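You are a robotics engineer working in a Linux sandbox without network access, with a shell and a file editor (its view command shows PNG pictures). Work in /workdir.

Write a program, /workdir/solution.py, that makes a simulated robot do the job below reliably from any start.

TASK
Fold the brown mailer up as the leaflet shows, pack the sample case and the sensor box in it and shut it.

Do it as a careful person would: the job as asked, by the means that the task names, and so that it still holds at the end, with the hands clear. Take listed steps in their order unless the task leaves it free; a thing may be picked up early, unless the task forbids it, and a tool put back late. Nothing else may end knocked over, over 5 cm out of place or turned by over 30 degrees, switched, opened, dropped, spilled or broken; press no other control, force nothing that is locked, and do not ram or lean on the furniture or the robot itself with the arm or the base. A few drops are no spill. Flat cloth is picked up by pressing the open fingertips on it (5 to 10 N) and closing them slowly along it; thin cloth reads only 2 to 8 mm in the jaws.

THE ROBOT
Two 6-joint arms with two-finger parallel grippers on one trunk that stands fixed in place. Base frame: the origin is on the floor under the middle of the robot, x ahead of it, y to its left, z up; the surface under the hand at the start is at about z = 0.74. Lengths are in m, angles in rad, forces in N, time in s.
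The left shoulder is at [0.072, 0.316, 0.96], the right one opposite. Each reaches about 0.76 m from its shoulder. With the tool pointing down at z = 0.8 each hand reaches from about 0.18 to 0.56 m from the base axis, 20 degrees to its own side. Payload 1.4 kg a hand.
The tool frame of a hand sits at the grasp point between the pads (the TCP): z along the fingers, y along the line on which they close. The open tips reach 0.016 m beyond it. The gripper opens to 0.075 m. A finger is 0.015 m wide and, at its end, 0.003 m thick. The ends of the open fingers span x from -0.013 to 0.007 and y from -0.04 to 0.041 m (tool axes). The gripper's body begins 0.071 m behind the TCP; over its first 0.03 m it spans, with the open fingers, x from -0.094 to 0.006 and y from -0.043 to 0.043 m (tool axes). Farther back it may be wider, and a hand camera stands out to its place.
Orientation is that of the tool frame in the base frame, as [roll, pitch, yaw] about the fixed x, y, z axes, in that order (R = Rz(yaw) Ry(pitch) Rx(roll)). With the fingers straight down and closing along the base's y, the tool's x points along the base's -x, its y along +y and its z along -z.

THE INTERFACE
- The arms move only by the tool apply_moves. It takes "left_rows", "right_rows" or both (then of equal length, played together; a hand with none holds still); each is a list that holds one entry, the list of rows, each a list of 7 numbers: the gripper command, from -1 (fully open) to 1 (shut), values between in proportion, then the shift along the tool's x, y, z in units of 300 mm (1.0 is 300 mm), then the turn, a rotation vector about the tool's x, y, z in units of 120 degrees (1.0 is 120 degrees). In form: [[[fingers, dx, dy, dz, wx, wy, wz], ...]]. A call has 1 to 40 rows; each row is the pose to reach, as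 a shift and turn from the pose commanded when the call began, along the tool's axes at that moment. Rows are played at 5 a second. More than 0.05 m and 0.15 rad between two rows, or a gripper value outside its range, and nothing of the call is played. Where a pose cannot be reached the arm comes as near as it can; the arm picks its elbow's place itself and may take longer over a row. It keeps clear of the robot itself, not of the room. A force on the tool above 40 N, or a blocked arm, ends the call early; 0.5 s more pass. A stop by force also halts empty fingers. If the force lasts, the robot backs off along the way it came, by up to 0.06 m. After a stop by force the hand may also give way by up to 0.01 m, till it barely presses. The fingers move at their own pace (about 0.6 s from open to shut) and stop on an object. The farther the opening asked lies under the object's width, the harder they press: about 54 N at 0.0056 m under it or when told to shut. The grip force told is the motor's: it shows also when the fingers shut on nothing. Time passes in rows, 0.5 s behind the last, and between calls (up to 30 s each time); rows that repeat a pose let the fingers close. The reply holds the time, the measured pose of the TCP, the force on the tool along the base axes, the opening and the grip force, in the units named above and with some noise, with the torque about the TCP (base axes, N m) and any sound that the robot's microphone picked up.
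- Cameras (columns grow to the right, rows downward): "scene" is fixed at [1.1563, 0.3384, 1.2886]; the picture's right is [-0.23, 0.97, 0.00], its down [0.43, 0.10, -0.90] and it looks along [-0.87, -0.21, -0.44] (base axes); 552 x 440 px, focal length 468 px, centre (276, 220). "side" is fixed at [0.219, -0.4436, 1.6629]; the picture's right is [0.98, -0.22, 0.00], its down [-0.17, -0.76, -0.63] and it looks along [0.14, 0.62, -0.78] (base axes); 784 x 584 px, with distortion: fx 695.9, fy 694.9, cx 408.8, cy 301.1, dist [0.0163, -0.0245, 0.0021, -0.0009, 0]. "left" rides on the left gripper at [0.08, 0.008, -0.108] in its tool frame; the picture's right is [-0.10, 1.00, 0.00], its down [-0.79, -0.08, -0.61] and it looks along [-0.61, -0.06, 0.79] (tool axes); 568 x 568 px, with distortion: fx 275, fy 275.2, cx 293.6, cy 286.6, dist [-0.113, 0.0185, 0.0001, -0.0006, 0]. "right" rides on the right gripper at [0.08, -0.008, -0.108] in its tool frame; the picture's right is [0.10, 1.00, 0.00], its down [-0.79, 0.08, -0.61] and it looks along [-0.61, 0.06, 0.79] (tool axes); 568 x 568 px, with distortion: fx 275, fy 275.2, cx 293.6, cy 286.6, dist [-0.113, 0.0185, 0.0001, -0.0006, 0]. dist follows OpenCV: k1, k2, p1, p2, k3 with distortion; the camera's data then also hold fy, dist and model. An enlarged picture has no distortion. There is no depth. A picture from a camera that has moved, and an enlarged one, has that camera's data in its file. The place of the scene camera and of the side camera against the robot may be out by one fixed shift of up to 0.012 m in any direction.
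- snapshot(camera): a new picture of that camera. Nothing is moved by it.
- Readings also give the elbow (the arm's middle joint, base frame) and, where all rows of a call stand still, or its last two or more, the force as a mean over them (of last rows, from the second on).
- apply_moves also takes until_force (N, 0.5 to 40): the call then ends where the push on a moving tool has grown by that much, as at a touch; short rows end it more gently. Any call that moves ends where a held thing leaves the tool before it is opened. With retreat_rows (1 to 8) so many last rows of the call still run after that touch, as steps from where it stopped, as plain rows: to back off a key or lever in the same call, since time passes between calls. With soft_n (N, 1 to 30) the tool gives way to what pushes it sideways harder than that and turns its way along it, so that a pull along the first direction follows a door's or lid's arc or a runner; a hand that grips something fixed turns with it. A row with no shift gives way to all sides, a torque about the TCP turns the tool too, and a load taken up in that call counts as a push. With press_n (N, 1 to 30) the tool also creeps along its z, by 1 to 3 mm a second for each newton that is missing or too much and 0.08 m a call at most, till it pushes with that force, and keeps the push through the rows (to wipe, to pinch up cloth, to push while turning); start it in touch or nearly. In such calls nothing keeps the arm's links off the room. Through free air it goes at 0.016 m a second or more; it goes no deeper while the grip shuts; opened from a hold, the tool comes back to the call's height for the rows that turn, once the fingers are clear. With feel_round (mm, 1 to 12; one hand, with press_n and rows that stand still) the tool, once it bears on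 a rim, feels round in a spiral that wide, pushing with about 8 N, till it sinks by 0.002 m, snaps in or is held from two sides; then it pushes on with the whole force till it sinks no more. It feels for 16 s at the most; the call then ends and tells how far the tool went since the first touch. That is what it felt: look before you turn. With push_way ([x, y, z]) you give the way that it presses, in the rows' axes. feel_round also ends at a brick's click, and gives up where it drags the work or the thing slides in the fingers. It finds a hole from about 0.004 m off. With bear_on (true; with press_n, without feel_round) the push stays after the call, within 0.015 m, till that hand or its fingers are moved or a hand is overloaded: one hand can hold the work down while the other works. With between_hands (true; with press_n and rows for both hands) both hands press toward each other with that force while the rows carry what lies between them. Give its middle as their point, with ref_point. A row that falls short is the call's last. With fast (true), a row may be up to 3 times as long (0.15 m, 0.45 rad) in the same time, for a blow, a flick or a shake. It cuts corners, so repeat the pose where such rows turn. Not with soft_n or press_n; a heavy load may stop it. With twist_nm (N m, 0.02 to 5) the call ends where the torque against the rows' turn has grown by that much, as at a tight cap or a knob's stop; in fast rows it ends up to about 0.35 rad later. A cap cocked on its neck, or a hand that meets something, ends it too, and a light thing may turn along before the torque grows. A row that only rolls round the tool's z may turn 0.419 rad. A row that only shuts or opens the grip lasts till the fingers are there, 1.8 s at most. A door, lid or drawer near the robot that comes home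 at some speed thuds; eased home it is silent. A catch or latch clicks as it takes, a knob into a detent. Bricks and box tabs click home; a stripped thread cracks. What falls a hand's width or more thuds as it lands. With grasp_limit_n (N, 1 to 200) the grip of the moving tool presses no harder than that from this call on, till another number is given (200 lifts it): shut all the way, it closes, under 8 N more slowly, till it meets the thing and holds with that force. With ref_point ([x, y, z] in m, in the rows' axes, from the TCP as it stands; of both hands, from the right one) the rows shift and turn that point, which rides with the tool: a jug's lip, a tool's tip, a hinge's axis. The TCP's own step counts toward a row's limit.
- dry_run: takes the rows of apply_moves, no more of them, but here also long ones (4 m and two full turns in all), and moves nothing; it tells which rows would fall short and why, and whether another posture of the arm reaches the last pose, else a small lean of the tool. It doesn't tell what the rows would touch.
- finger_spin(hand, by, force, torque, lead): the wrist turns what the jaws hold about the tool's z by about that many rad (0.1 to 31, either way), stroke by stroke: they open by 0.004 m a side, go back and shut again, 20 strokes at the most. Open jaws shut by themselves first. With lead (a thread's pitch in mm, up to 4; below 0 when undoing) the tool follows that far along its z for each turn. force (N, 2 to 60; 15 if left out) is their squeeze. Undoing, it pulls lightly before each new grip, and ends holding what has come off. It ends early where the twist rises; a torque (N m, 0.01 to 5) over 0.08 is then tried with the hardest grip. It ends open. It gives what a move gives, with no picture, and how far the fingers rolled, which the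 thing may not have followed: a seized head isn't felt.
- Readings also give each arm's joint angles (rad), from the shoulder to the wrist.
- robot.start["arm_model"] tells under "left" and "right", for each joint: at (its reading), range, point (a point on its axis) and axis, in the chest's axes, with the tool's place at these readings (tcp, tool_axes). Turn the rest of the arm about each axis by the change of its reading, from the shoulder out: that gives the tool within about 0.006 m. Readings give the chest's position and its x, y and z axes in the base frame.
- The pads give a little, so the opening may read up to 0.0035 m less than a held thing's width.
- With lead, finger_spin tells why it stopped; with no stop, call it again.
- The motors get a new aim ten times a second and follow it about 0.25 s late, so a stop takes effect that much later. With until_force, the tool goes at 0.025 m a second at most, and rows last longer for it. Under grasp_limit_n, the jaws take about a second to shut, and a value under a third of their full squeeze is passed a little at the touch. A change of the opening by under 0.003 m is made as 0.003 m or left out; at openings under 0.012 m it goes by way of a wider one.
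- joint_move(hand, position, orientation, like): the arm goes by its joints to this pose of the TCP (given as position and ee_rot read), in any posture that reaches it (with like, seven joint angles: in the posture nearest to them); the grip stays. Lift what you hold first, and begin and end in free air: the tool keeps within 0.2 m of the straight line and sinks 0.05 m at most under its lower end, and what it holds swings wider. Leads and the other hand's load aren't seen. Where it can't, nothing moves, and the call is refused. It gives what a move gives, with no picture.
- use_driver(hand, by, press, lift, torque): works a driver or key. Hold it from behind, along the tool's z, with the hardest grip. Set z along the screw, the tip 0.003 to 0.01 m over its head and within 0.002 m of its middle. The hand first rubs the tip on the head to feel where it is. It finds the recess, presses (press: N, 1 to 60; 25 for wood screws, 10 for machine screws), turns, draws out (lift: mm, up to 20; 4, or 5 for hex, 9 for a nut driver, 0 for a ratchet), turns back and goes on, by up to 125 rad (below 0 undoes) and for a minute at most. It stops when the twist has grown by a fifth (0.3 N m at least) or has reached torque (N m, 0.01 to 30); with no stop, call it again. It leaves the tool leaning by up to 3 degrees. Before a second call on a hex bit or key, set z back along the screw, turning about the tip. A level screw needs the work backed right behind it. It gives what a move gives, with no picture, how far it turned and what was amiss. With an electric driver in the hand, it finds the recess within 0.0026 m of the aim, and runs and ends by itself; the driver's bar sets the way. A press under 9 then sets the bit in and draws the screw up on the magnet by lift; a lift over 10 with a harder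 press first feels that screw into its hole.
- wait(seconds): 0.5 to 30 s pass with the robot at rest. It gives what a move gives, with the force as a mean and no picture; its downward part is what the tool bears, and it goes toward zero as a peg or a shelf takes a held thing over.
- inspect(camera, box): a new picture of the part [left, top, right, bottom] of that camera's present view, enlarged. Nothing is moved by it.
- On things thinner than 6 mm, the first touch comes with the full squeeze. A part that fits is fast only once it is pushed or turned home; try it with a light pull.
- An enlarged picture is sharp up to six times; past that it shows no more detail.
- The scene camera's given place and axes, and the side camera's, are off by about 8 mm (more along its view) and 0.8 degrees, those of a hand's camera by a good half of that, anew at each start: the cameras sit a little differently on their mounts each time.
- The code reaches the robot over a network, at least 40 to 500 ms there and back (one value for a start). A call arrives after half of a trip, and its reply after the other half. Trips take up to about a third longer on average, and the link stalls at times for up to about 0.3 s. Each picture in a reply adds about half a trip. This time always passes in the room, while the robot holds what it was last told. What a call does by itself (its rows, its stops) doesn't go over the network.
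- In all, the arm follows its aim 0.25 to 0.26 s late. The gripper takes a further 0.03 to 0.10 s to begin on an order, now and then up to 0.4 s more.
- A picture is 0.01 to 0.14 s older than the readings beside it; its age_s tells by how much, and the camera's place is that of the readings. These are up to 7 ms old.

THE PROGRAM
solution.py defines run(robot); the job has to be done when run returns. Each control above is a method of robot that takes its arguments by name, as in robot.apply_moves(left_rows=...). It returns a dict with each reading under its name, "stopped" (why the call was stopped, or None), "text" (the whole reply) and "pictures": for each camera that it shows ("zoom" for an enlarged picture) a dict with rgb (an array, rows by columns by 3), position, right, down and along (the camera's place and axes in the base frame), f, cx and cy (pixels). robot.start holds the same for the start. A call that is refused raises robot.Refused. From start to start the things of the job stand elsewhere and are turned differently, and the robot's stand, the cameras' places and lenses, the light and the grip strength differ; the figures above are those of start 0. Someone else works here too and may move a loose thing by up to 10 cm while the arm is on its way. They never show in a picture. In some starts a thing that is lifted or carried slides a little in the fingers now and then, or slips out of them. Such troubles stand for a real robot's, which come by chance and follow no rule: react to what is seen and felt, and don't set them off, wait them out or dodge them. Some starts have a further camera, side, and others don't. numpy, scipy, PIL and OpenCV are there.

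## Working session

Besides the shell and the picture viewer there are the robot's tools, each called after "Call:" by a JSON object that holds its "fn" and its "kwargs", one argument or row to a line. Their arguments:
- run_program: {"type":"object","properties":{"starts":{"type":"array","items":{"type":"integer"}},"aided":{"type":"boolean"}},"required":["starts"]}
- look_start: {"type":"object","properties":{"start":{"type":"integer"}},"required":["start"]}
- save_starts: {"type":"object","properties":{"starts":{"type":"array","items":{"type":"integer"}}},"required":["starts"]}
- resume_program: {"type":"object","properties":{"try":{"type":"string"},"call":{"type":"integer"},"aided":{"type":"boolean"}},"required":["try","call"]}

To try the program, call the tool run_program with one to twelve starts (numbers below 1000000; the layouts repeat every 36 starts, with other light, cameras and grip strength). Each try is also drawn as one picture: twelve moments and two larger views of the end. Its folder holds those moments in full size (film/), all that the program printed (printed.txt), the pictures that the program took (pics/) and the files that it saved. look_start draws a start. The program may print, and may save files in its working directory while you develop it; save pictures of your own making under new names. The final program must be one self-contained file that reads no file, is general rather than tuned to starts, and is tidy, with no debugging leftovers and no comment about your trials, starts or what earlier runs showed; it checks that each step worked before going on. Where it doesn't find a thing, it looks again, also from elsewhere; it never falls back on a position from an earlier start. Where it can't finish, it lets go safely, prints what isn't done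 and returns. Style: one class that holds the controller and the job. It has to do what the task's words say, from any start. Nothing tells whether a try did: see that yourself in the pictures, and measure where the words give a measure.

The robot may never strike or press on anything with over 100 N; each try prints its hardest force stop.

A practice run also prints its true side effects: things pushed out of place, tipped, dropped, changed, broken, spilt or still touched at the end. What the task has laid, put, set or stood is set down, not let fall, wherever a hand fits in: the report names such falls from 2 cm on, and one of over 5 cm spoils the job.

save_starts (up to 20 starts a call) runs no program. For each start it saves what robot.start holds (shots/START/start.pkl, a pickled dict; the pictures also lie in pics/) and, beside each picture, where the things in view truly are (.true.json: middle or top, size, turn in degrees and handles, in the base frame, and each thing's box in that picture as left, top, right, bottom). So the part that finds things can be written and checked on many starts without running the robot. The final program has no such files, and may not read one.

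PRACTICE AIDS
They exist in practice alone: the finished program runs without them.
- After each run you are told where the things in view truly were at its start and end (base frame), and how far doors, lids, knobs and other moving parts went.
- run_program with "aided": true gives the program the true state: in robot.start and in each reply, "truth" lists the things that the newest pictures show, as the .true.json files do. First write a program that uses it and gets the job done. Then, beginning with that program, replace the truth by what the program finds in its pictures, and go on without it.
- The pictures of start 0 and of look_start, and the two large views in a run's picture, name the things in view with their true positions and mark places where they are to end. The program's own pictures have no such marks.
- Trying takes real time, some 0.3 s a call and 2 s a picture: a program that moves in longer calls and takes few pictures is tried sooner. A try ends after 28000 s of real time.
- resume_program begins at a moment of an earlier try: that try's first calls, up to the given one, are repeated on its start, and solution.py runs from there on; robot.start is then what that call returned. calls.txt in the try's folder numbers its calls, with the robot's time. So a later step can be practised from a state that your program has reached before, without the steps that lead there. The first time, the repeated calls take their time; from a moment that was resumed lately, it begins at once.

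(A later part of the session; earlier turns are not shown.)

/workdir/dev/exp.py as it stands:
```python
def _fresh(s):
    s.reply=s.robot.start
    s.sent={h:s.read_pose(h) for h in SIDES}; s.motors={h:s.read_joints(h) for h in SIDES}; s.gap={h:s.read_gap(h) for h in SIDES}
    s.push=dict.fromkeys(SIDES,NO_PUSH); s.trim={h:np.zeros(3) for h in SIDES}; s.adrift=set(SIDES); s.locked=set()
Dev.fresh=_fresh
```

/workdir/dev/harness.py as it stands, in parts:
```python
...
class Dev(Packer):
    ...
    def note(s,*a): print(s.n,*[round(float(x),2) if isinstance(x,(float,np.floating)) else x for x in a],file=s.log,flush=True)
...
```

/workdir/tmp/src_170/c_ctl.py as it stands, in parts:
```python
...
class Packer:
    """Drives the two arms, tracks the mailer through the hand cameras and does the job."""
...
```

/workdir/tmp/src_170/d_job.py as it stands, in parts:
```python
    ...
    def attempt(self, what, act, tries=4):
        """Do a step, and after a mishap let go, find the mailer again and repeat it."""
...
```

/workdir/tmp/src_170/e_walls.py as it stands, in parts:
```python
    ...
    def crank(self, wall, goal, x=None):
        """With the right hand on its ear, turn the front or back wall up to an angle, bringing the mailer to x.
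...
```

Call:
{"fn": "resume_program", "kwargs": {
  "try": "170_start269",
  "call": 214,
  "aided": true
}}

```text
start 269: the program ran to its end; ended at 455 s after 4 calls; force stops 0; side effects: mailer left inner is still touched; picture: runs/171_start269/film.png
truly, at the start (base frame, m): brown mailer middle [0.388, 0.045, 0.741], turned -79.0 degrees; sample case middle [0.531, 0.441, 0.749], turned 135.0 degrees; brown mailer inside top [0.392, 0.046, 0.743], turned -79.0 degrees; sensor box middle [0.612, -0.17, 0.75], turned -129.0 degrees; brown mailer right inner wall middle [0.429, -0.163, 0.741], turned to 0.0 degrees (shut 90.0, open 0.0); brown mailer right front ear middle [0.318, -0.106, 0.741], turned to -0.0 degrees (shut 90.0, open 0.0); brown mailer right wall top middle [0.422, -0.129, 0.741], turned to 0.0 degrees (shut 90.0, open 0.0); brown mailer left inner wall middle [0.348, 0.253, 0.741], turned to 0.0 degrees (shut 90.0, open 0.0); brown mailer right outer wall middle [0.415, -0.093, 0.741], turned to 0.0 degrees (shut 90.0, open 0.0); brown mailer left wall top middle [0.355, 0.219, 0.741], turned to 0.0 degrees (shut 90.0, open 0.0); brown mailer left outer wall middle [0.361, 0.183, 0.741], turned to 0.0 degrees (shut 90.0, open 0.0)
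truly, at the end (base frame, m): brown mailer middle [0.387, -0.018, 0.76], turned -87.0 degrees; sample case middle [0.531, 0.441, 0.749], turned 135.0 degrees; brown mailer inside top [0.391, -0.017, 0.761], turned -87.0 degrees; sensor box middle [0.46, -0.375, 0.75], turned -149.0 degrees; brown mailer right front ear middle [0.342, -0.137, 0.819], turned to 66.8 degrees (shut 90.0, open 0.0); brown mailer left front ear middle [0.328, 0.096, 0.819], turned to 66.7 degrees (shut 90.0, open 0.0); brown mailer front wall middle [0.31, -0.022, 0.809], turned to 48.6 degrees (shut 90.0, open 0.0); brown mailer left outer wall middle [0.386, 0.114, 0.783], turned to 44.9 degrees (shut 90.0, open 0.0); brown mailer left wall top middle [0.391, 0.14, 0.807], turned to 3.8 degrees (shut 90.0, open 0.0); brown mailer left inner wall middle [0.399, 0.159, 0.836], turned to 10.1 degrees (shut 90.0, open 0.0); brown mailer right outer wall middle [0.402, -0.148, 0.783], turned to 45.5 degrees (shut 90.0, open 0.0); brown mailer right wall top middle [0.41, -0.173, 0.808], turned to 4.9 degrees (shut 90.0, open 0.0); brown mailer right inner wall middle [0.42, -0.19, 0.837], turned to 10.3 degrees (shut 90.0, open 0.0); brown mailer left back ear middle [0.473, 0.106, 0.77], turned to 63.1 degrees (shut 90.0, open 0.0); brown mailer back wall middle [0.483, -0.012, 0.743], turned to 19.3 degrees (shut 90.0, open 0.0); brown mailer right back ear middle [0.488, -0.131, 0.769], turned to 62.2 degrees (shut 90.0, open 0.0)
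truly, parts that move: brown mailer right inner wall turns from 90 (shut) to 0 (open) degrees: 0 at the start, 0 to 26.2 on the way, 10.3 at the end; brown mailer right front ear turns from 90 (shut) to 0 (open) degrees: -0 at the start, -0 to 132 on the way, 66.8 at the end; brown mailer right wall top turns from 90 (shut) to 0 (open) degrees: 0 at the start, 0 to 18 on the way, 4.9 at the end; brown mailer left inner wall turns from 90 (shut) to 0 (open) degrees: 0 at the start, 0 to 27 on the way, 10.1 at the end; brown mailer right outer wall turns from 90 (shut) to 0 (open) degrees: 0 at the start, 0 to 109.4 on the way, 45.5 at the end; brown mailer left wall top turns from 90 (shut) to 0 (open) degrees: 0 at the start, 0 to 17.2 on the way, 3.8 at the end; brown mailer left outer wall turns from 90 (shut) to 0 (open) degrees: 0 at the start, 0 to 110.8 on the way, 44.9 at the end; brown mailer right back ear turns from 90 (shut) to 0 (open) degrees: 0 at the start, 0 to 128.7 on the way, 62.2 at the end
clock: 454.1
left_position: [0.3761, 0.039, 0.8665]
left_ee_rot: [-2.794, -0.496, -1.742]
left_force: [0.2, 0.8, 3.0]
left_moment: [-0.01, 0.07, -0.1]
left_finger_gap: 0.068
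left_finger_force: 0.1
left_joint angles: [0.464, 0.26, 0.0, 2.276, 0.103, 1.234, 2.042]
left_elbow: [0.139, 0.2611, 1.215]
right_position: [0.2874, -0.0896, 0.8485]
right_ee_rot: [3.084, 0.248, -1.604]
right_force: [-1.2, 0.8, -3.4]
right_moment: [-0.01, -0.13, -0.05]
right_finger_gap: 0.0504
right_finger_force: 0.1
right_joint angles: [0.73, 0.258, 0.0, 2.056, 0.696, 1.353, -0.801]
right_elbow: [0.125, -0.2419, 1.2149]
right joints allow a turn about the tool's z of: [2.967, -1.222]
chest position: [-0.0002, 0.0001, 0.9599]
chest axes: [[1.0, 0.0, 0.0], [0.0, 1.0, 0.0], [0.0, 0.0, 1.0]]
[('', ([0.387, -0.018, 0.76], -87.0)), ('inside', (None, -87.0)), ('right front ear', 66.8), ('left front ear', 66.7), ('front wall', 48.6), ('left outer wall', 44.9), ('left wall top', 3.8), ('left inner wall', 10.1), ('right outer wall', 45.5), ('right wall top', 4.9), ('right inner wall', 10.3), ('left back ear', 63.1), ('back wall', 19.3), ('right back ear', 62.2)]
```

Call:
{"fn": "resume_program", "kwargs": {
  "try": "170_start269",
  "call": 215,
  "aided": true
}}

```text
start 269: the program ran to its end; ended at 462 s after 4 calls; force stops 0; side effects: mailer right back ear is still touched; mailer left front ear is still touched; mailer right inner is still touched; picture: runs/172_start269/film.png
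truly, at the start (base frame, m): brown mailer middle [0.388, 0.045, 0.741], turned -79.0 degrees; sample case middle [0.531, 0.441, 0.749], turned 135.0 degrees; brown mailer inside top [0.392, 0.046, 0.743], turned -79.0 degrees; sensor box middle [0.612, -0.17, 0.75], turned -129.0 degrees; brown mailer right inner wall middle [0.429, -0.163, 0.741], turned to 0.0 degrees (shut 90.0, open 0.0); brown mailer right front ear middle [0.318, -0.106, 0.741], turned to -0.0 degrees (shut 90.0, open 0.0); brown mailer right wall top middle [0.422, -0.129, 0.741], turned to 0.0 degrees (shut 90.0, open 0.0); brown mailer left inner wall middle [0.348, 0.253, 0.741], turned to 0.0 degrees (shut 90.0, open 0.0); brown mailer right outer wall middle [0.415, -0.093, 0.741], turned to 0.0 degrees (shut 90.0, open 0.0); brown mailer left wall top middle [0.355, 0.219, 0.741], turned to 0.0 degrees (shut 90.0, open 0.0); brown mailer left outer wall middle [0.361, 0.183, 0.741], turned to 0.0 degrees (shut 90.0, open 0.0)
truly, at the end (base frame, m): brown mailer middle [0.391, -0.008, 0.763], turned -84.0 degrees; sample case middle [0.531, 0.441, 0.749], turned 135.0 degrees; brown mailer inside top [0.395, -0.008, 0.763], turned -84.0 degrees; sensor box middle [0.46, -0.375, 0.75], turned -149.0 degrees; brown mailer right back ear middle [0.497, -0.12, 0.766], turned to 53.7 degrees (shut 90.0, open 0.0); brown mailer right wall top middle [0.422, -0.164, 0.807], turned to 5.1 degrees (shut 90.0, open 0.0); brown mailer right outer wall middle [0.412, -0.139, 0.784], turned to 42.3 degrees (shut 90.0, open 0.0); brown mailer right inner wall middle [0.434, -0.182, 0.835], turned to 10.6 degrees (shut 90.0, open 0.0); brown mailer left front ear middle [0.325, 0.109, 0.823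], turned to 52.7 degrees (shut 90.0, open 0.0); brown mailer front wall middle [0.316, -0.016, 0.815], turned to 48.6 degrees (shut 90.0, open 0.0); brown mailer left outer wall middle [0.384, 0.125, 0.783], turned to 40.0 degrees (shut 90.0, open 0.0); brown mailer left wall top middle [0.388, 0.153, 0.805], turned to 2.9 degrees (shut 90.0, open 0.0); brown mailer right front ear middle [0.353, -0.133, 0.824], turned to 59.8 degrees (shut 90.0, open 0.0); brown mailer left inner wall middle [0.395, 0.176, 0.831], turned to 8.9 degrees (shut 90.0, open 0.0); brown mailer right lid wing middle [0.596, -0.109, 0.742], turned to 0.0 degrees (shut 90.0, open 0.0); brown mailer left back ear middle [0.472, 0.12, 0.768], turned to 63.1 degrees (shut 90.0, open 0.0)
truly, parts that move: brown mailer right inner wall turns from 90 (shut) to 0 (open) degrees: 0 at the start, 0 to 10.6 on the way, 10.6 at the end; brown mailer right front ear turns from 90 (shut) to 0 (open) degrees: -0 at the start, -0 to 66.8 on the way, 59.8 at the end; brown mailer right wall top turns from 90 (shut) to 0 (open) degrees: 0 at the start, 0 to 5.1 on the way, 5.1 at the end; brown mailer left inner wall turns from 90 (shut) to 0 (open) degrees: 0 at the start, 0 to 10.1 on the way, 8.9 at the end; brown mailer right outer wall turns from 90 (shut) to 0 (open) degrees: 0 at the start, 0 to 45.5 on the way, 42.3 at the end; brown mailer left wall top turns from 90 (shut) to 0 (open) degrees: 0 at the start, 0 to 3.8 on the way, 2.9 at the end; brown mailer left outer wall turns from 90 (shut) to 0 (open) degrees: 0 at the start, 0 to 44.9 on the way, 40 at the end; brown mailer left front ear turns from 90 (shut) to 0 (open) degrees: 66.7 at the start, 52.7 to 66.7 on the way, 52.7 at the end
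clock: 461.2
left_position: [0.3755, 0.039, 0.8659]
left_ee_rot: [-2.798, -0.498, -1.738]
left_force: [0.4, 0.1, 2.6]
left_moment: [-0.03, 0.07, -0.08]
left_finger_gap: 0.068
left_finger_force: 0.1
left_joint angles: [0.466, 0.262, 0.0, 2.276, 0.101, 1.234, 2.044]
left_elbow: [0.139, 0.2601, 1.215]
right_position: [0.4796, -0.1387, 0.7855]
right_ee_rot: [3.035, -0.033, -3.039]
right_force: [-10.7, -4.2, 1.2]
right_moment: [0.08, -0.01, 0.1]
right_finger_gap: 0.0563
right_finger_force: 0.1
right_joint angles: [0.305, 1.061, 0.0, 1.012, 1.079, 1.459, 0.204]
right_elbow: [0.299, -0.2249, 1.0889]
right joints allow a turn about the tool's z of: [1.745, -2.269]
chest position: [-0.0002, 0.0001, 0.9599]
chest axes: [[1.0, 0.0, 0.0], [0.0, 1.0, 0.0], [0.0, 0.0, 1.0]]
[('', ([0.391, -0.008, 0.763], -84.0)), ('inside', (None, -84.0)), ('right back ear', 53.7), ('right wall top', 5.1), ('right outer wall', 42.3), ('right inner wall', 10.6), ('left front ear', 52.7), ('front wall', 48.6), ('left outer wall', 40.0), ('left wall top', 2.9), ('right front ear', 59.8), ('left inner wall', 8.9), ('right lid wing', 0.0), ('left back ear', 63.1)]
```

```bash
cd /workdir && cp tmp/final_170.py solution.py && ls runs/171_*/pics runs/172_*/pics
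```

```text
runs/171_start269/pics:
255_scene.json
255_scene.png
256_side.json
256_side.png
257_left.json
257_left.png
258_right.json
258_right.png

runs/172_start269/pics:
257_scene.json
257_scene.png
258_side.json
258_side.png
259_left.json
259_left.png
260_right.json
260_right.png
```

```bash
cd /workdir && grep -n "def attempt\|def let_go\|def recover" src/*.py; sed -n '/def let_go/,/def work/p' src/g_shut.py; sed -n '/def let_go/,/def survey/p' src/d_job.py | head -70; cat >> dev/exp.py <<'Q'
def _tray(s,inject=True):
    s.due=inject
    for st in (('find', s.survey, 1), ('clear', s.clear_away, 4),('crease', s.crease_blank, 6), ('fold', s.fold_tray, 6)): s.attempt(*st)
    s.note('TRAY DONE')
Dev.tray=_tray; Dev.due=False
def _crank(s,wall,goal,x=None):
    if goal==91 and s.due:
        s.due=False; s.note('INJECTED'); raise RuntimeError('injected')
    return Packer.crank(s,wall,goal,x)
Dev.crank=_crank
Q
sh dev/mk.sh "" "tray()"
```

```text
src/d_job.py:3:    def attempt(self, what, act, tries=4):
src/d_job.py:17:    def let_go(self):
    def let_go(self):
        """Set down what is carried, open the fingers a little, draw both hands back and take them out of the way."""
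        if self.load:
            self.lift(95)
            self.park()
        for s in SIDES:
            if self.headroom(s, *self.by(s)) < 60:
                self.grip(s, max(self.gap[s], min(self.read_gap(s) + 14, OPEN)), push=NO_PUSH, grasp_limit_n=200)
                self.go(s, self.by(s, (0, 0, 15), back=50))
        for s in sorted(SIDES, key=lambda t: self.route(t, *self.rest(t, self.gap[t]))[1]):
            self.retire(s)

    def overview(self, sides=SIDES, aside=0):
        """Pictures of the whole table."""
        pictures = []
        for s in sides:
            for eye, target, roll in (((330, -400, 380), (470, -500, 0), -40), ((270, -300, 380), (380, -350, 0), 40),
                                      ((330, -200, 380), (470, 100, 0), 40), ((330, -200, 380), (470, -50, 0), -40)):
                eye, target = np.multiply(eye, (1, s, 1)), np.multiply(target, (1, s, 1))
                self.travel(s, self.viewpoint(s, eye - aside * (X / 2 + Z), target, s * roll))
                pictures.append(self.shoot(s))
            self.retire(s)
        return pictures

    def search(self, thing, pictures, middle, spread):
        table = cv2.morphologyEx(self.table, cv2.MORPH_CLOSE, np.ones((19, 19), 'u1')) if thing in ITEMS else None
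        return hunt(self.views(pictures), marks(thing, self.scene), middle, spread, table)

    def sight(self, s, *guesses, picture=None):
        """Look, and insist that the mailer is seen."""
        seen = self.look(s, *guesses, picture=picture)
        if seen['mailer'] < 0.47:
            raise RuntimeError('the mailer is not where it was')
        return seen

    def find_mailer(self):
        """Look the table over, and find where the mailer has got to and how it is folded."""
        for aside, spread in ((0, (160, 160, 60)), (60, (250, 450, 180))):
            pictures, state, cov = self.overview(aside=aside), self.state.copy(), self.cov.copy()
            place, _ = self.search('mailer', pictures, self.value('mailer'), spread)
            self.refold(pictures, [self.value('mailer'), place])
            pictures = self.clearest(pictures, self.box)[:3]
            if np.mean([self.look(picture['hand'], picture=picture)['mailer'] for picture in pictures]) > 0.55:
                return
            self.state, self.cov = state, cov
        raise RuntimeError('cannot find the mailer')

    def clearest(self, pictures, box):
        """Pictures in the order of how much they show of the blank at a pose."""
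        outline = carried(box, OUTLINE)
        return sorted(pictures, key=lambda picture: -shade(self.views([picture]), 'card', outline)[1].sum())

    def survey(self):
```

Call:
{"fn": "run_program", "kwargs": {
  "starts": [269,263,264,266,268],
  "aided": true
}}

```text
start 269: the program ran to its end; ended at 1174 s after 520 calls; force stops 0; side effects: mailer right back ear is still touched; picture: runs/173_start269/film.png
truly, at the start (base frame, m): brown mailer middle [0.388, 0.045, 0.741], turned -79.0 degrees; sample case middle [0.531, 0.441, 0.749], turned 135.0 degrees; brown mailer inside top [0.392, 0.046, 0.743], turned -79.0 degrees; sensor box middle [0.612, -0.17, 0.75], turned -129.0 degrees; brown mailer right inner wall middle [0.429, -0.163, 0.741], turned to 0.0 degrees (shut 90.0, open 0.0); brown mailer right front ear middle [0.318, -0.106, 0.741], turned to -0.0 degrees (shut 90.0, open 0.0); brown mailer right wall top middle [0.422, -0.129, 0.741], turned to 0.0 degrees (shut 90.0, open 0.0); brown mailer left inner wall middle [0.348, 0.253, 0.741], turned to 0.0 degrees (shut 90.0, open 0.0); brown mailer right outer wall middle [0.415, -0.093, 0.741], turned to 0.0 degrees (shut 90.0, open 0.0); brown mailer left wall top middle [0.355, 0.219, 0.741], turned to 0.0 degrees (shut 90.0, open 0.0); brown mailer left outer wall middle [0.361, 0.183, 0.741], turned to 0.0 degrees (shut 90.0, open 0.0)
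truly, at the end (base frame, m): brown mailer middle [0.381, -0.025, 0.741], turned -86.0 degrees; sample case middle [0.531, 0.441, 0.749], turned 135.0 degrees; brown mailer inside top [0.385, -0.024, 0.743], turned -86.0 degrees; sensor box middle [0.455, -0.388, 0.75], turned -120.0 degrees; brown mailer right back ear middle [0.424, -0.126, 0.773], turned to 91.0 degrees (shut 90.0, open 0.0); brown mailer right outer wall middle [0.39, -0.158, 0.762], turned to 39.5 degrees (shut 90.0, open 0.0); brown mailer right wall top middle [0.391, -0.185, 0.785], turned to 4.9 degrees (shut 90.0, open 0.0); brown mailer left back ear middle [0.41, 0.085, 0.773], turned to 85.6 degrees (shut 90.0, open 0.0); brown mailer right inner wall middle [0.393, -0.207, 0.813], turned to 9.1 degrees (shut 90.0, open 0.0); brown mailer left front ear middle [0.305, 0.088, 0.783], turned to 66.3 degrees (shut 90.0, open 0.0); brown mailer left outer wall middle [0.372, 0.108, 0.763], turned to 42.0 degrees (shut 90.0, open 0.0); brown mailer right lid wing middle [0.458, -0.141, 0.873], turned to 0.0 degrees (shut 90.0, open 0.0); brown mailer right front ear middle [0.321, -0.146, 0.783], turned to 66.5 degrees (shut 90.0, open 0.0); brown mailer left wall top middle [0.37, 0.134, 0.788], turned to 3.8 degrees (shut 90.0, open 0.0); brown mailer left lid wing middle [0.442, 0.101, 0.873], turned to -0.0 degrees (shut 90.0, open 0.0); brown mailer left inner wall middle [0.369, 0.155, 0.816], turned to 8.5 degrees (shut 90.0, open 0.0)
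truly, parts that move: brown mailer right inner wall turns from 90 (shut) to 0 (open) degrees: 0 at the start, 0 to 25.7 on the way, 9.1 at the end; brown mailer right front ear turns from 90 (shut) to 0 (open) degrees: -0 at the start, -0 to 131.5 on the way, 66.5 at the end; brown mailer right wall top turns from 90 (shut) to 0 (open) degrees: 0 at the start, 0 to 18.9 on the way, 4.9 at the end; brown mailer left inner wall turns from 90 (shut) to 0 (open) degrees: 0 at the start, 0 to 26.2 on the way, 8.5 at the end; brown mailer right outer wall turns from 90 (shut) to 0 (open) degrees: 0 at the start, 0 to 109.2 on the way, 39.5 at the end; brown mailer left wall top turns from 90 (shut) to 0 (open) degrees: 0 at the start, 0 to 18 on the way, 3.8 at the end; brown mailer left outer wall turns from 90 (shut) to 0 (open) degrees: 0 at the start, 0 to 110.2 on the way, 42 at the end; brown mailer right back ear turns from 90 (shut) to 0 (open) degrees: 0 at the start, 0 to 128.7 on the way, 91 at the end
Trying again to fold: injected.
Trying again to fold: the back wall does not stay up.
Trying again to fold: the back wall does not stay up.
Trying again to fold: the mailer is not where it was.
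Trying again to fold: a hand met something: it gave way.
options)
    ~~~~~~~~~^^^^^^^^^^^^^^^
  File "solution.py", line 2487, in play
    try: Packer.play(s,rows,options)
         ~~~~~~~~~~~^^^^^^^^^^^^^^^^
  File "solution.py", line 908, in play
    raise RuntimeError('a hand met something: ' + stopped)
RuntimeError: a hand met something: it gave way

start 263: the program ran to its end; ended at 981 s after 404 calls; force stops 0; side effects: none; picture: runs/173_start263/film.png
truly, at the start (base frame, m): brown mailer middle [0.374, 0.139, 0.741], turned -111.0 degrees; sample case middle [0.532, 0.398, 0.749], turned -174.0 degrees; brown mailer inside top [0.377, 0.138, 0.743], turned -111.0 degrees; sensor box middle [0.441, -0.214, 0.75], turned 60.0 degrees; brown mailer left front ear middle [0.33, 0.3, 0.741], turned to -0.0 degrees (shut 90.0, open 0.0); brown mailer left inner wall middle [0.449, 0.338, 0.741], turned to 0.0 degrees (shut 90.0, open 0.0); brown mailer left wall top middle [0.437, 0.305, 0.741], turned to 0.0 degrees (shut 90.0, open 0.0); brown mailer left outer wall middle [0.424, 0.271, 0.741], turned to 0.0 degrees (shut 90.0, open 0.0); brown mailer front wall middle [0.281, 0.175, 0.741], turned to 0.0 degrees (shut 90.0, open 0.0); brown mailer right inner wall middle [0.298, -0.059, 0.741], turned to 0.0 degrees (shut 90.0, open 0.0)
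truly, at the end (base frame, m): brown mailer middle [0.364, -0.011, 0.741], turned -91.0 degrees; sample case middle [0.436, 0.483, 0.749], turned -179.0 degrees; brown mailer inside top [0.368, -0.011, 0.743], turned -91.0 degrees; sensor box middle [0.439, -0.39, 0.75], turned 60.0 degrees; brown mailer right lid wing middle [0.429, -0.134, 0.873], turned to 0.0 degrees (shut 90.0, open 0.0); brown mailer left lid wing middle [0.435, 0.109, 0.873], turned to -0.0 degrees (shut 90.0, open 0.0); brown mailer right wall top middle [0.361, -0.116, 0.806], turned to 93.1 degrees (shut 90.0, open 0.0); brown mailer left wall top middle [0.366, 0.094, 0.806], turned to 93.1 degrees (shut 90.0, open 0.0); brown mailer right outer wall middle [0.361, -0.12, 0.774], turned to 89.6 degrees (shut 90.0, open 0.0); brown mailer right front ear middle [0.324, -0.115, 0.773], turned to 89.6 degrees (shut 90.0, open 0.0); brown mailer right inner wall middle [0.361, -0.112, 0.774], turned to 86.2 degrees (shut 90.0, open 0.0); brown mailer left outer wall middle [0.366, 0.097, 0.774], turned to 89.6 degrees (shut 90.0, open 0.0); brown mailer left inner wall middle [0.366, 0.09, 0.774], turned to 86.2 degrees (shut 90.0, open 0.0); brown mailer left front ear middle [0.329, 0.095, 0.773], turned to 89.6 degrees (shut 90.0, open 0.0); brown mailer right back ear middle [0.398, -0.117, 0.773], turned to 89.6 degrees (shut 90.0, open 0.0); brown mailer lid middle [0.432, -0.013, 0.871], turned to -0.5 degrees (shut 90.0, open 0.0)
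truly, parts that move: brown mailer left front ear turns from 90 (shut) to 0 (open) degrees: -0 at the start, -0 to 130.4 on the way, 89.6 at the end; brown mailer left inner wall turns from 90 (shut) to 0 (open) degrees: 0 at the start, 0 to 110.1 on the way, 86.2 at the end; brown mailer left wall top turns from 90 (shut) to 0 (open) degrees: 0 at the start, 0 to 98.8 on the way, 93.1 at the end; brown mailer left outer wall turns from 90 (shut) to 0 (open) degrees: 0 at the start, 0 to 108.9 on the way, 89.6 at the end; brown mailer front wall turns from 90 (shut) to 0 (open) degrees: 0 at the start, 0 to 92 on the way, 89.3 at the end; brown mailer right inner wall turns from 90 (shut) to 0 (open) degrees: 0 at the start, 0 to 109.8 on the way, 86.2 at the end; brown mailer right wall top turns from 90 (shut) to 0 (open) degrees: 0 at the start, 0 to 98.9 on the way, 93.1 at the end; brown mailer right back ear turns from 90 (shut) to 0 (open) degrees: 0 at the start, 0 to 130.4 on the way, 89.6 at the end
Trying again to fold: injected.
Trying again to fold: the back wall does not stay up.

start 264: the program ran to its end; ended at 874 s after 356 calls; force stops 0; side effects: none; picture: runs/173_start264/film.png
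truly, at the start (base frame, m): brown mailer middle [0.394, 0.183, 0.741], turned -57.0 degrees; sample case middle [0.486, 0.523, 0.749], turned -7.0 degrees; brown mailer inside top [0.397, 0.186, 0.743], turned -57.0 degrees; sensor box middle [0.362, -0.11, 0.75], turned 92.0 degrees; brown mailer right front ear middle [0.386, 0.017, 0.741], turned to -0.0 degrees (shut 90.0, open 0.0); brown mailer front wall middle [0.311, 0.129, 0.741], turned to 0.0 degrees (shut 90.0, open 0.0); brown mailer right outer wall middle [0.471, 0.066, 0.741], turned to 0.0 degrees (shut 90.0, open 0.0); brown mailer right wall top middle [0.491, 0.036, 0.741], turned to 0.0 degrees (shut 90.0, open 0.0); brown mailer left inner wall middle [0.277, 0.361, 0.741], turned to 0.0 degrees (shut 90.0, open 0.0); brown mailer right inner wall middle [0.51, 0.006, 0.741], turned to 0.0 degrees (shut 90.0, open 0.0); brown mailer left front ear middle [0.238, 0.242, 0.741], turned to -0.0 degrees (shut 90.0, open 0.0); brown mailer left wall top middle [0.297, 0.331, 0.741], turned to 0.0 degrees (shut 90.0, open 0.0); brown mailer left outer wall middle [0.316, 0.301, 0.741], turned to 0.0 degrees (shut 90.0, open 0.0); brown mailer right back ear middle [0.55, 0.124, 0.741], turned to 0.0 degrees (shut 90.0, open 0.0); brown mailer left back ear middle [0.401, 0.35, 0.741], turned to 0.0 degrees (shut 90.0, open 0.0); brown mailer back wall middle [0.477, 0.238, 0.741], turned to -0.0 degrees (shut 90.0, open 0.0)
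truly, at the end (base frame, m): brown mailer middle [0.365, -0.012, 0.741], turned -90.0 degrees; sample case middle [0.486, 0.523, 0.749], turned -7.0 degrees; brown mailer inside top [0.369, -0.012, 0.743], turned -90.0 degrees; sensor box middle [0.358, -0.362, 0.75], turned 1.0 degrees; brown mailer right lid wing middle [0.432, -0.134, 0.873], turned to 0.0 degrees (shut 90.0, open 0.0); brown mailer left lid wing middle [0.433, 0.109, 0.873], turned to 0.0 degrees (shut 90.0, open 0.0); brown mailer right wall top middle [0.364, -0.117, 0.806], turned to 93.2 degrees (shut 90.0, open 0.0); brown mailer left wall top middle [0.365, 0.093, 0.806], turned to 93.2 degrees (shut 90.0, open 0.0); brown mailer right outer wall middle [0.364, -0.121, 0.774], turned to 89.6 degrees (shut 90.0, open 0.0); brown mailer left outer wall middle [0.365, 0.096, 0.774], turned to 89.6 degrees (shut 90.0, open 0.0); brown mailer right inner wall middle [0.364, -0.114, 0.774], turned to 86.2 degrees (shut 90.0, open 0.0); brown mailer right front ear middle [0.327, -0.117, 0.773], turned to 89.6 degrees (shut 90.0, open 0.0); brown mailer left front ear middle [0.328, 0.093, 0.773], turned to 89.6 degrees (shut 90.0, open 0.0); brown mailer left inner wall middle [0.365, 0.089, 0.774], turned to 86.2 degrees (shut 90.0, open 0.0); brown mailer right back ear middle [0.401, -0.118, 0.773], turned to 89.6 degrees (shut 90.0, open 0.0); brown mailer left back ear middle [0.402, 0.093, 0.773], turned to 89.6 degrees (shut 90.0, open 0.0)
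truly, parts that move: brown mailer right front ear turns from 90 (shut) to 0 (open) degrees: -0 at the start, -0 to 127.6 on the way, 89.6 at the end; brown mailer front wall turns from 90 (shut) to 0 (open) degrees: 0 at the start, -0.3 to 92 on the way, 89.3 at the end; brown mailer right outer wall turns from 90 (shut) to 0 (open) degrees: 0 at the start, 0 to 107.9 on the way, 89.6 at the end; brown mailer right wall top turns from 90 (shut) to 0 (open) degrees: 0 at the start, 0 to 98.8 on the way, 93.2 at the end; brown mailer left inner wall turns from 90 (shut) to 0 (open) degrees: 0 at the start, 0 to 104.7 on the way, 86.2 at the end; brown mailer right inner wall turns from 90 (shut) to 0 (open) degrees: 0 at the start, 0 to 110.2 on the way, 86.2 at the end; brown mailer left front ear turns from 90 (shut) to 0 (open) degrees: -0 at the start, -0 to 129.9 on the way, 89.6 at the end; brown mailer left wall top turns from 90 (shut) to 0 (open) degrees: 0 at the start, 0 to 99.2 on the way, 93.2 at the end
Trying again to fold: injected.

start 266: the program ran to its end; ended at 791 s after 369 calls; force stops 0; side effects: none; picture: runs/173_start266/film.png
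truly, at the start (base frame, m): brown mailer middle [0.366, 0.078, 0.741], turned -94.0 degrees; sample case middle [0.484, 0.337, 0.749], turned -36.0 degrees; brown mailer inside top [0.37, 0.078, 0.743], turned -94.0 degrees; sensor box middle [0.458, -0.275, 0.75], turned -55.0 degrees; brown mailer right wall top middle [0.352, -0.098, 0.741], turned to 0.0 degrees (shut 90.0, open 0.0); brown mailer right outer wall middle [0.355, -0.062, 0.741], turned to 0.0 degrees (shut 90.0, open 0.0); brown mailer right inner wall middle [0.349, -0.133, 0.741], turned to 0.0 degrees (shut 90.0, open 0.0); brown mailer right front ear middle [0.258, -0.049, 0.741], turned to -0.0 degrees (shut 90.0, open 0.0); brown mailer right back ear middle [0.453, -0.063, 0.741], turned to 0.0 degrees (shut 90.0, open 0.0); brown mailer front wall middle [0.267, 0.086, 0.741], turned to 0.0 degrees (shut 90.0, open 0.0); brown mailer back wall middle [0.465, 0.071, 0.741], turned to -0.0 degrees (shut 90.0, open 0.0); brown mailer right lid wing middle [0.554, -0.058, 0.741], turned to 0.0 degrees (shut 90.0, open 0.0); brown mailer left inner wall middle [0.382, 0.29, 0.741], turned to 0.0 degrees (shut 90.0, open 0.0); brown mailer lid middle [0.562, 0.063, 0.741], turned to -0.0 degrees (shut 90.0, open 0.0); brown mailer left wall top middle [0.379, 0.255, 0.741], turned to 0.0 degrees (shut 90.0, open 0.0); brown mailer left front ear middle [0.278, 0.22, 0.741], turned to -0.0 degrees (shut 90.0, open 0.0)
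truly, at the end (base frame, m): brown mailer middle [0.365, -0.014, 0.741], turned -92.0 degrees; sample case middle [0.455, 0.409, 0.749], turned -31.0 degrees; brown mailer inside top [0.369, -0.014, 0.743], turned -92.0 degrees; sensor box middle [0.459, -0.396, 0.75], turned -60.0 degrees; brown mailer right lid wing middle [0.429, -0.137, 0.873], turned to 0.0 degrees (shut 90.0, open 0.0); brown mailer left lid wing middle [0.436, 0.106, 0.873], turned to 0.1 degrees (shut 90.0, open 0.0); brown mailer right wall top middle [0.362, -0.119, 0.806], turned to 93.3 degrees (shut 90.0, open 0.0); brown mailer left wall top middle [0.368, 0.092, 0.806], turned to 93.0 degrees (shut 90.0, open 0.0); brown mailer right outer wall middle [0.362, -0.122, 0.774], turned to 89.6 degrees (shut 90.0, open 0.0); brown mailer right inner wall middle [0.362, -0.115, 0.774], turned to 86.0 degrees (shut 90.0, open 0.0); brown mailer right front ear middle [0.325, -0.118, 0.773], turned to 89.6 degrees (shut 90.0, open 0.0); brown mailer left outer wall middle [0.368, 0.095, 0.774], turned to 89.6 degrees (shut 90.0, open 0.0); brown mailer left front ear middle [0.331, 0.093, 0.773], turned to 89.6 degrees (shut 90.0, open 0.0); brown mailer left inner wall middle [0.368, 0.088, 0.774], turned to 86.3 degrees (shut 90.0, open 0.0); brown mailer right back ear middle [0.399, -0.12, 0.773], turned to 89.6 degrees (shut 90.0, open 0.0); brown mailer left back ear middle [0.405, 0.09, 0.773], turned to 89.6 degrees (shut 90.0, open 0.0)
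truly, parts that move: brown mailer right wall top turns from 90 (shut) to 0 (open) degrees: 0 at the start, 0 to 99.7 on the way, 93.3 at the end; brown mailer right outer wall turns from 90 (shut) to 0 (open) degrees: 0 at the start, 0 to 109.7 on the way, 89.6 at the end; brown mailer right inner wall turns from 90 (shut) to 0 (open) degrees: 0 at the start, 0 to 104.3 on the way, 86 at the end; brown mailer right front ear turns from 90 (shut) to 0 (open) degrees: -0 at the start, -0 to 132.1 on the way, 89.6 at the end; brown mailer right back ear turns from 90 (shut) to 0 (open) degrees: 0 at the start, 0 to 129 on the way, 89.6 at the end; brown mailer front wall turns from 90 (shut) to 0 (open) degrees: 0 at the start, 0 to 92 on the way, 89.2 at the end; brown mailer back wall turns from 90 (shut) to 0 (open) degrees: -0 at the start, -0 to 92 on the way, 89.2 at the end; brown mailer right lid wing turns from 90 (shut) to 0 (open) degrees: 0 at the start, 0 to 0 on the way, 0 at the end
Trying again to fold: injected.

start 268: the program ran to its end; ended at 829 s after 361 calls; force stops 0; side effects: none; picture: runs/173_start268/film.png
truly, at the start (base frame, m): brown mailer middle [0.299, 0.048, 0.741], turned -110.0 degrees; sample case middle [0.491, 0.4, 0.749], turned -96.0 degrees; brown mailer inside top [0.302, 0.046, 0.743], turned -110.0 degrees; sensor box middle [0.321, -0.29, 0.75], turned 92.0 degrees; brown mailer right outer wall middle [0.25, -0.084, 0.741], turned to 0.0 degrees (shut 90.0, open 0.0); brown mailer right wall top middle [0.237, -0.118, 0.741], turned to 0.0 degrees (shut 90.0, open 0.0); brown mailer right back ear middle [0.343, -0.113, 0.741], turned to 0.0 degrees (shut 90.0, open 0.0); brown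 mailer right front ear middle [0.16, -0.044, 0.741], turned to -0.0 degrees (shut 90.0, open 0.0); brown mailer right inner wall middle [0.225, -0.151, 0.741], turned to 0.0 degrees (shut 90.0, open 0.0); brown mailer back wall middle [0.392, 0.013, 0.741], turned to -0.0 degrees (shut 90.0, open 0.0); brown mailer front wall middle [0.206, 0.082, 0.741], turned to 0.0 degrees (shut 90.0, open 0.0); brown mailer right lid wing middle [0.442, -0.135, 0.741], turned to 0.0 degrees (shut 90.0, open 0.0); brown mailer lid middle [0.483, -0.021, 0.741], turned to -0.0 degrees (shut 90.0, open 0.0); brown mailer left outer wall middle [0.348, 0.18, 0.741], turned to 0.0 degrees (shut 90.0, open 0.0); brown mailer left back ear middle [0.437, 0.14, 0.741], turned to 0.0 degrees (shut 90.0, open 0.0); brown mailer left front ear middle [0.254, 0.208, 0.741], turned to -0.0 degrees (shut 90.0, open 0.0)
truly, at the end (base frame, m): brown mailer middle [0.362, -0.009, 0.741], turned -92.0 degrees; sample case middle [0.491, 0.4, 0.749], turned -96.0 degrees; brown mailer inside top [0.366, -0.009, 0.743], turned -92.0 degrees; sensor box middle [0.312, -0.391, 0.75], turned 90.0 degrees; brown mailer right lid wing middle [0.427, -0.132, 0.873], turned to -1.1 degrees (shut 90.0, open 0.0); brown mailer left lid wing middle [0.434, 0.11, 0.873], turned to -0.5 degrees (shut 90.0, open 0.0); brown mailer right wall top middle [0.359, -0.114, 0.806], turned to 93.3 degrees (shut 90.0, open 0.0); brown mailer left wall top middle [0.365, 0.096, 0.806], turned to 93.0 degrees (shut 90.0, open 0.0); brown mailer right outer wall middle [0.359, -0.117, 0.774], turned to 89.6 degrees (shut 90.0, open 0.0); brown mailer left outer wall middle [0.365, 0.1, 0.774], turned to 89.6 degrees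 (shut 90.0, open 0.0); brown mailer left front ear middle [0.328, 0.097, 0.773], turned to 89.6 degrees (shut 90.0, open 0.0); brown mailer left inner wall middle [0.365, 0.092, 0.774], turned to 86.3 degrees (shut 90.0, open 0.0); brown mailer right inner wall middle [0.359, -0.11, 0.774], turned to 86.0 degrees (shut 90.0, open 0.0); brown mailer right front ear middle [0.322, -0.113, 0.773], turned to 89.6 degrees (shut 90.0, open 0.0); brown mailer right back ear middle [0.396, -0.115, 0.773], turned to 89.6 degrees (shut 90.0, open 0.0); brown mailer left back ear middle [0.402, 0.095, 0.773], turned to 89.6 degrees (shut 90.0, open 0.0)
truly, parts that move: brown mailer right outer wall turns from 90 (shut) to 0 (open) degrees: 0 at the start, 0 to 109.6 on the way, 89.6 at the end; brown mailer right wall top turns from 90 (shut) to 0 (open) degrees: 0 at the start, 0 to 99.2 on the way, 93.3 at the end; brown mailer right back ear turns from 90 (shut) to 0 (open) degrees: 0 at the start, 0 to 129.9 on the way, 89.6 at the end; brown mailer right front ear turns from 90 (shut) to 0 (open) degrees: -0 at the start, -0 to 132.8 on the way, 89.6 at the end; brown mailer right inner wall turns from 90 (shut) to 0 (open) degrees: 0 at the start, 0 to 111.2 on the way, 86 at the end; brown mailer back wall turns from 90 (shut) to 0 (open) degrees: -0 at the start, -0 to 92 on the way, 89.3 at the end; brown mailer front wall turns from 90 (shut) to 0 (open) degrees: 0 at the start, 0 to 92 on the way, 89.3 at the end; brown mailer right lid wing turns from 90 (shut) to 0 (open) degrees: 0 at the start, -1.1 to 0 on the way, -1.1 at the end
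Trying again to fold: injected.
```

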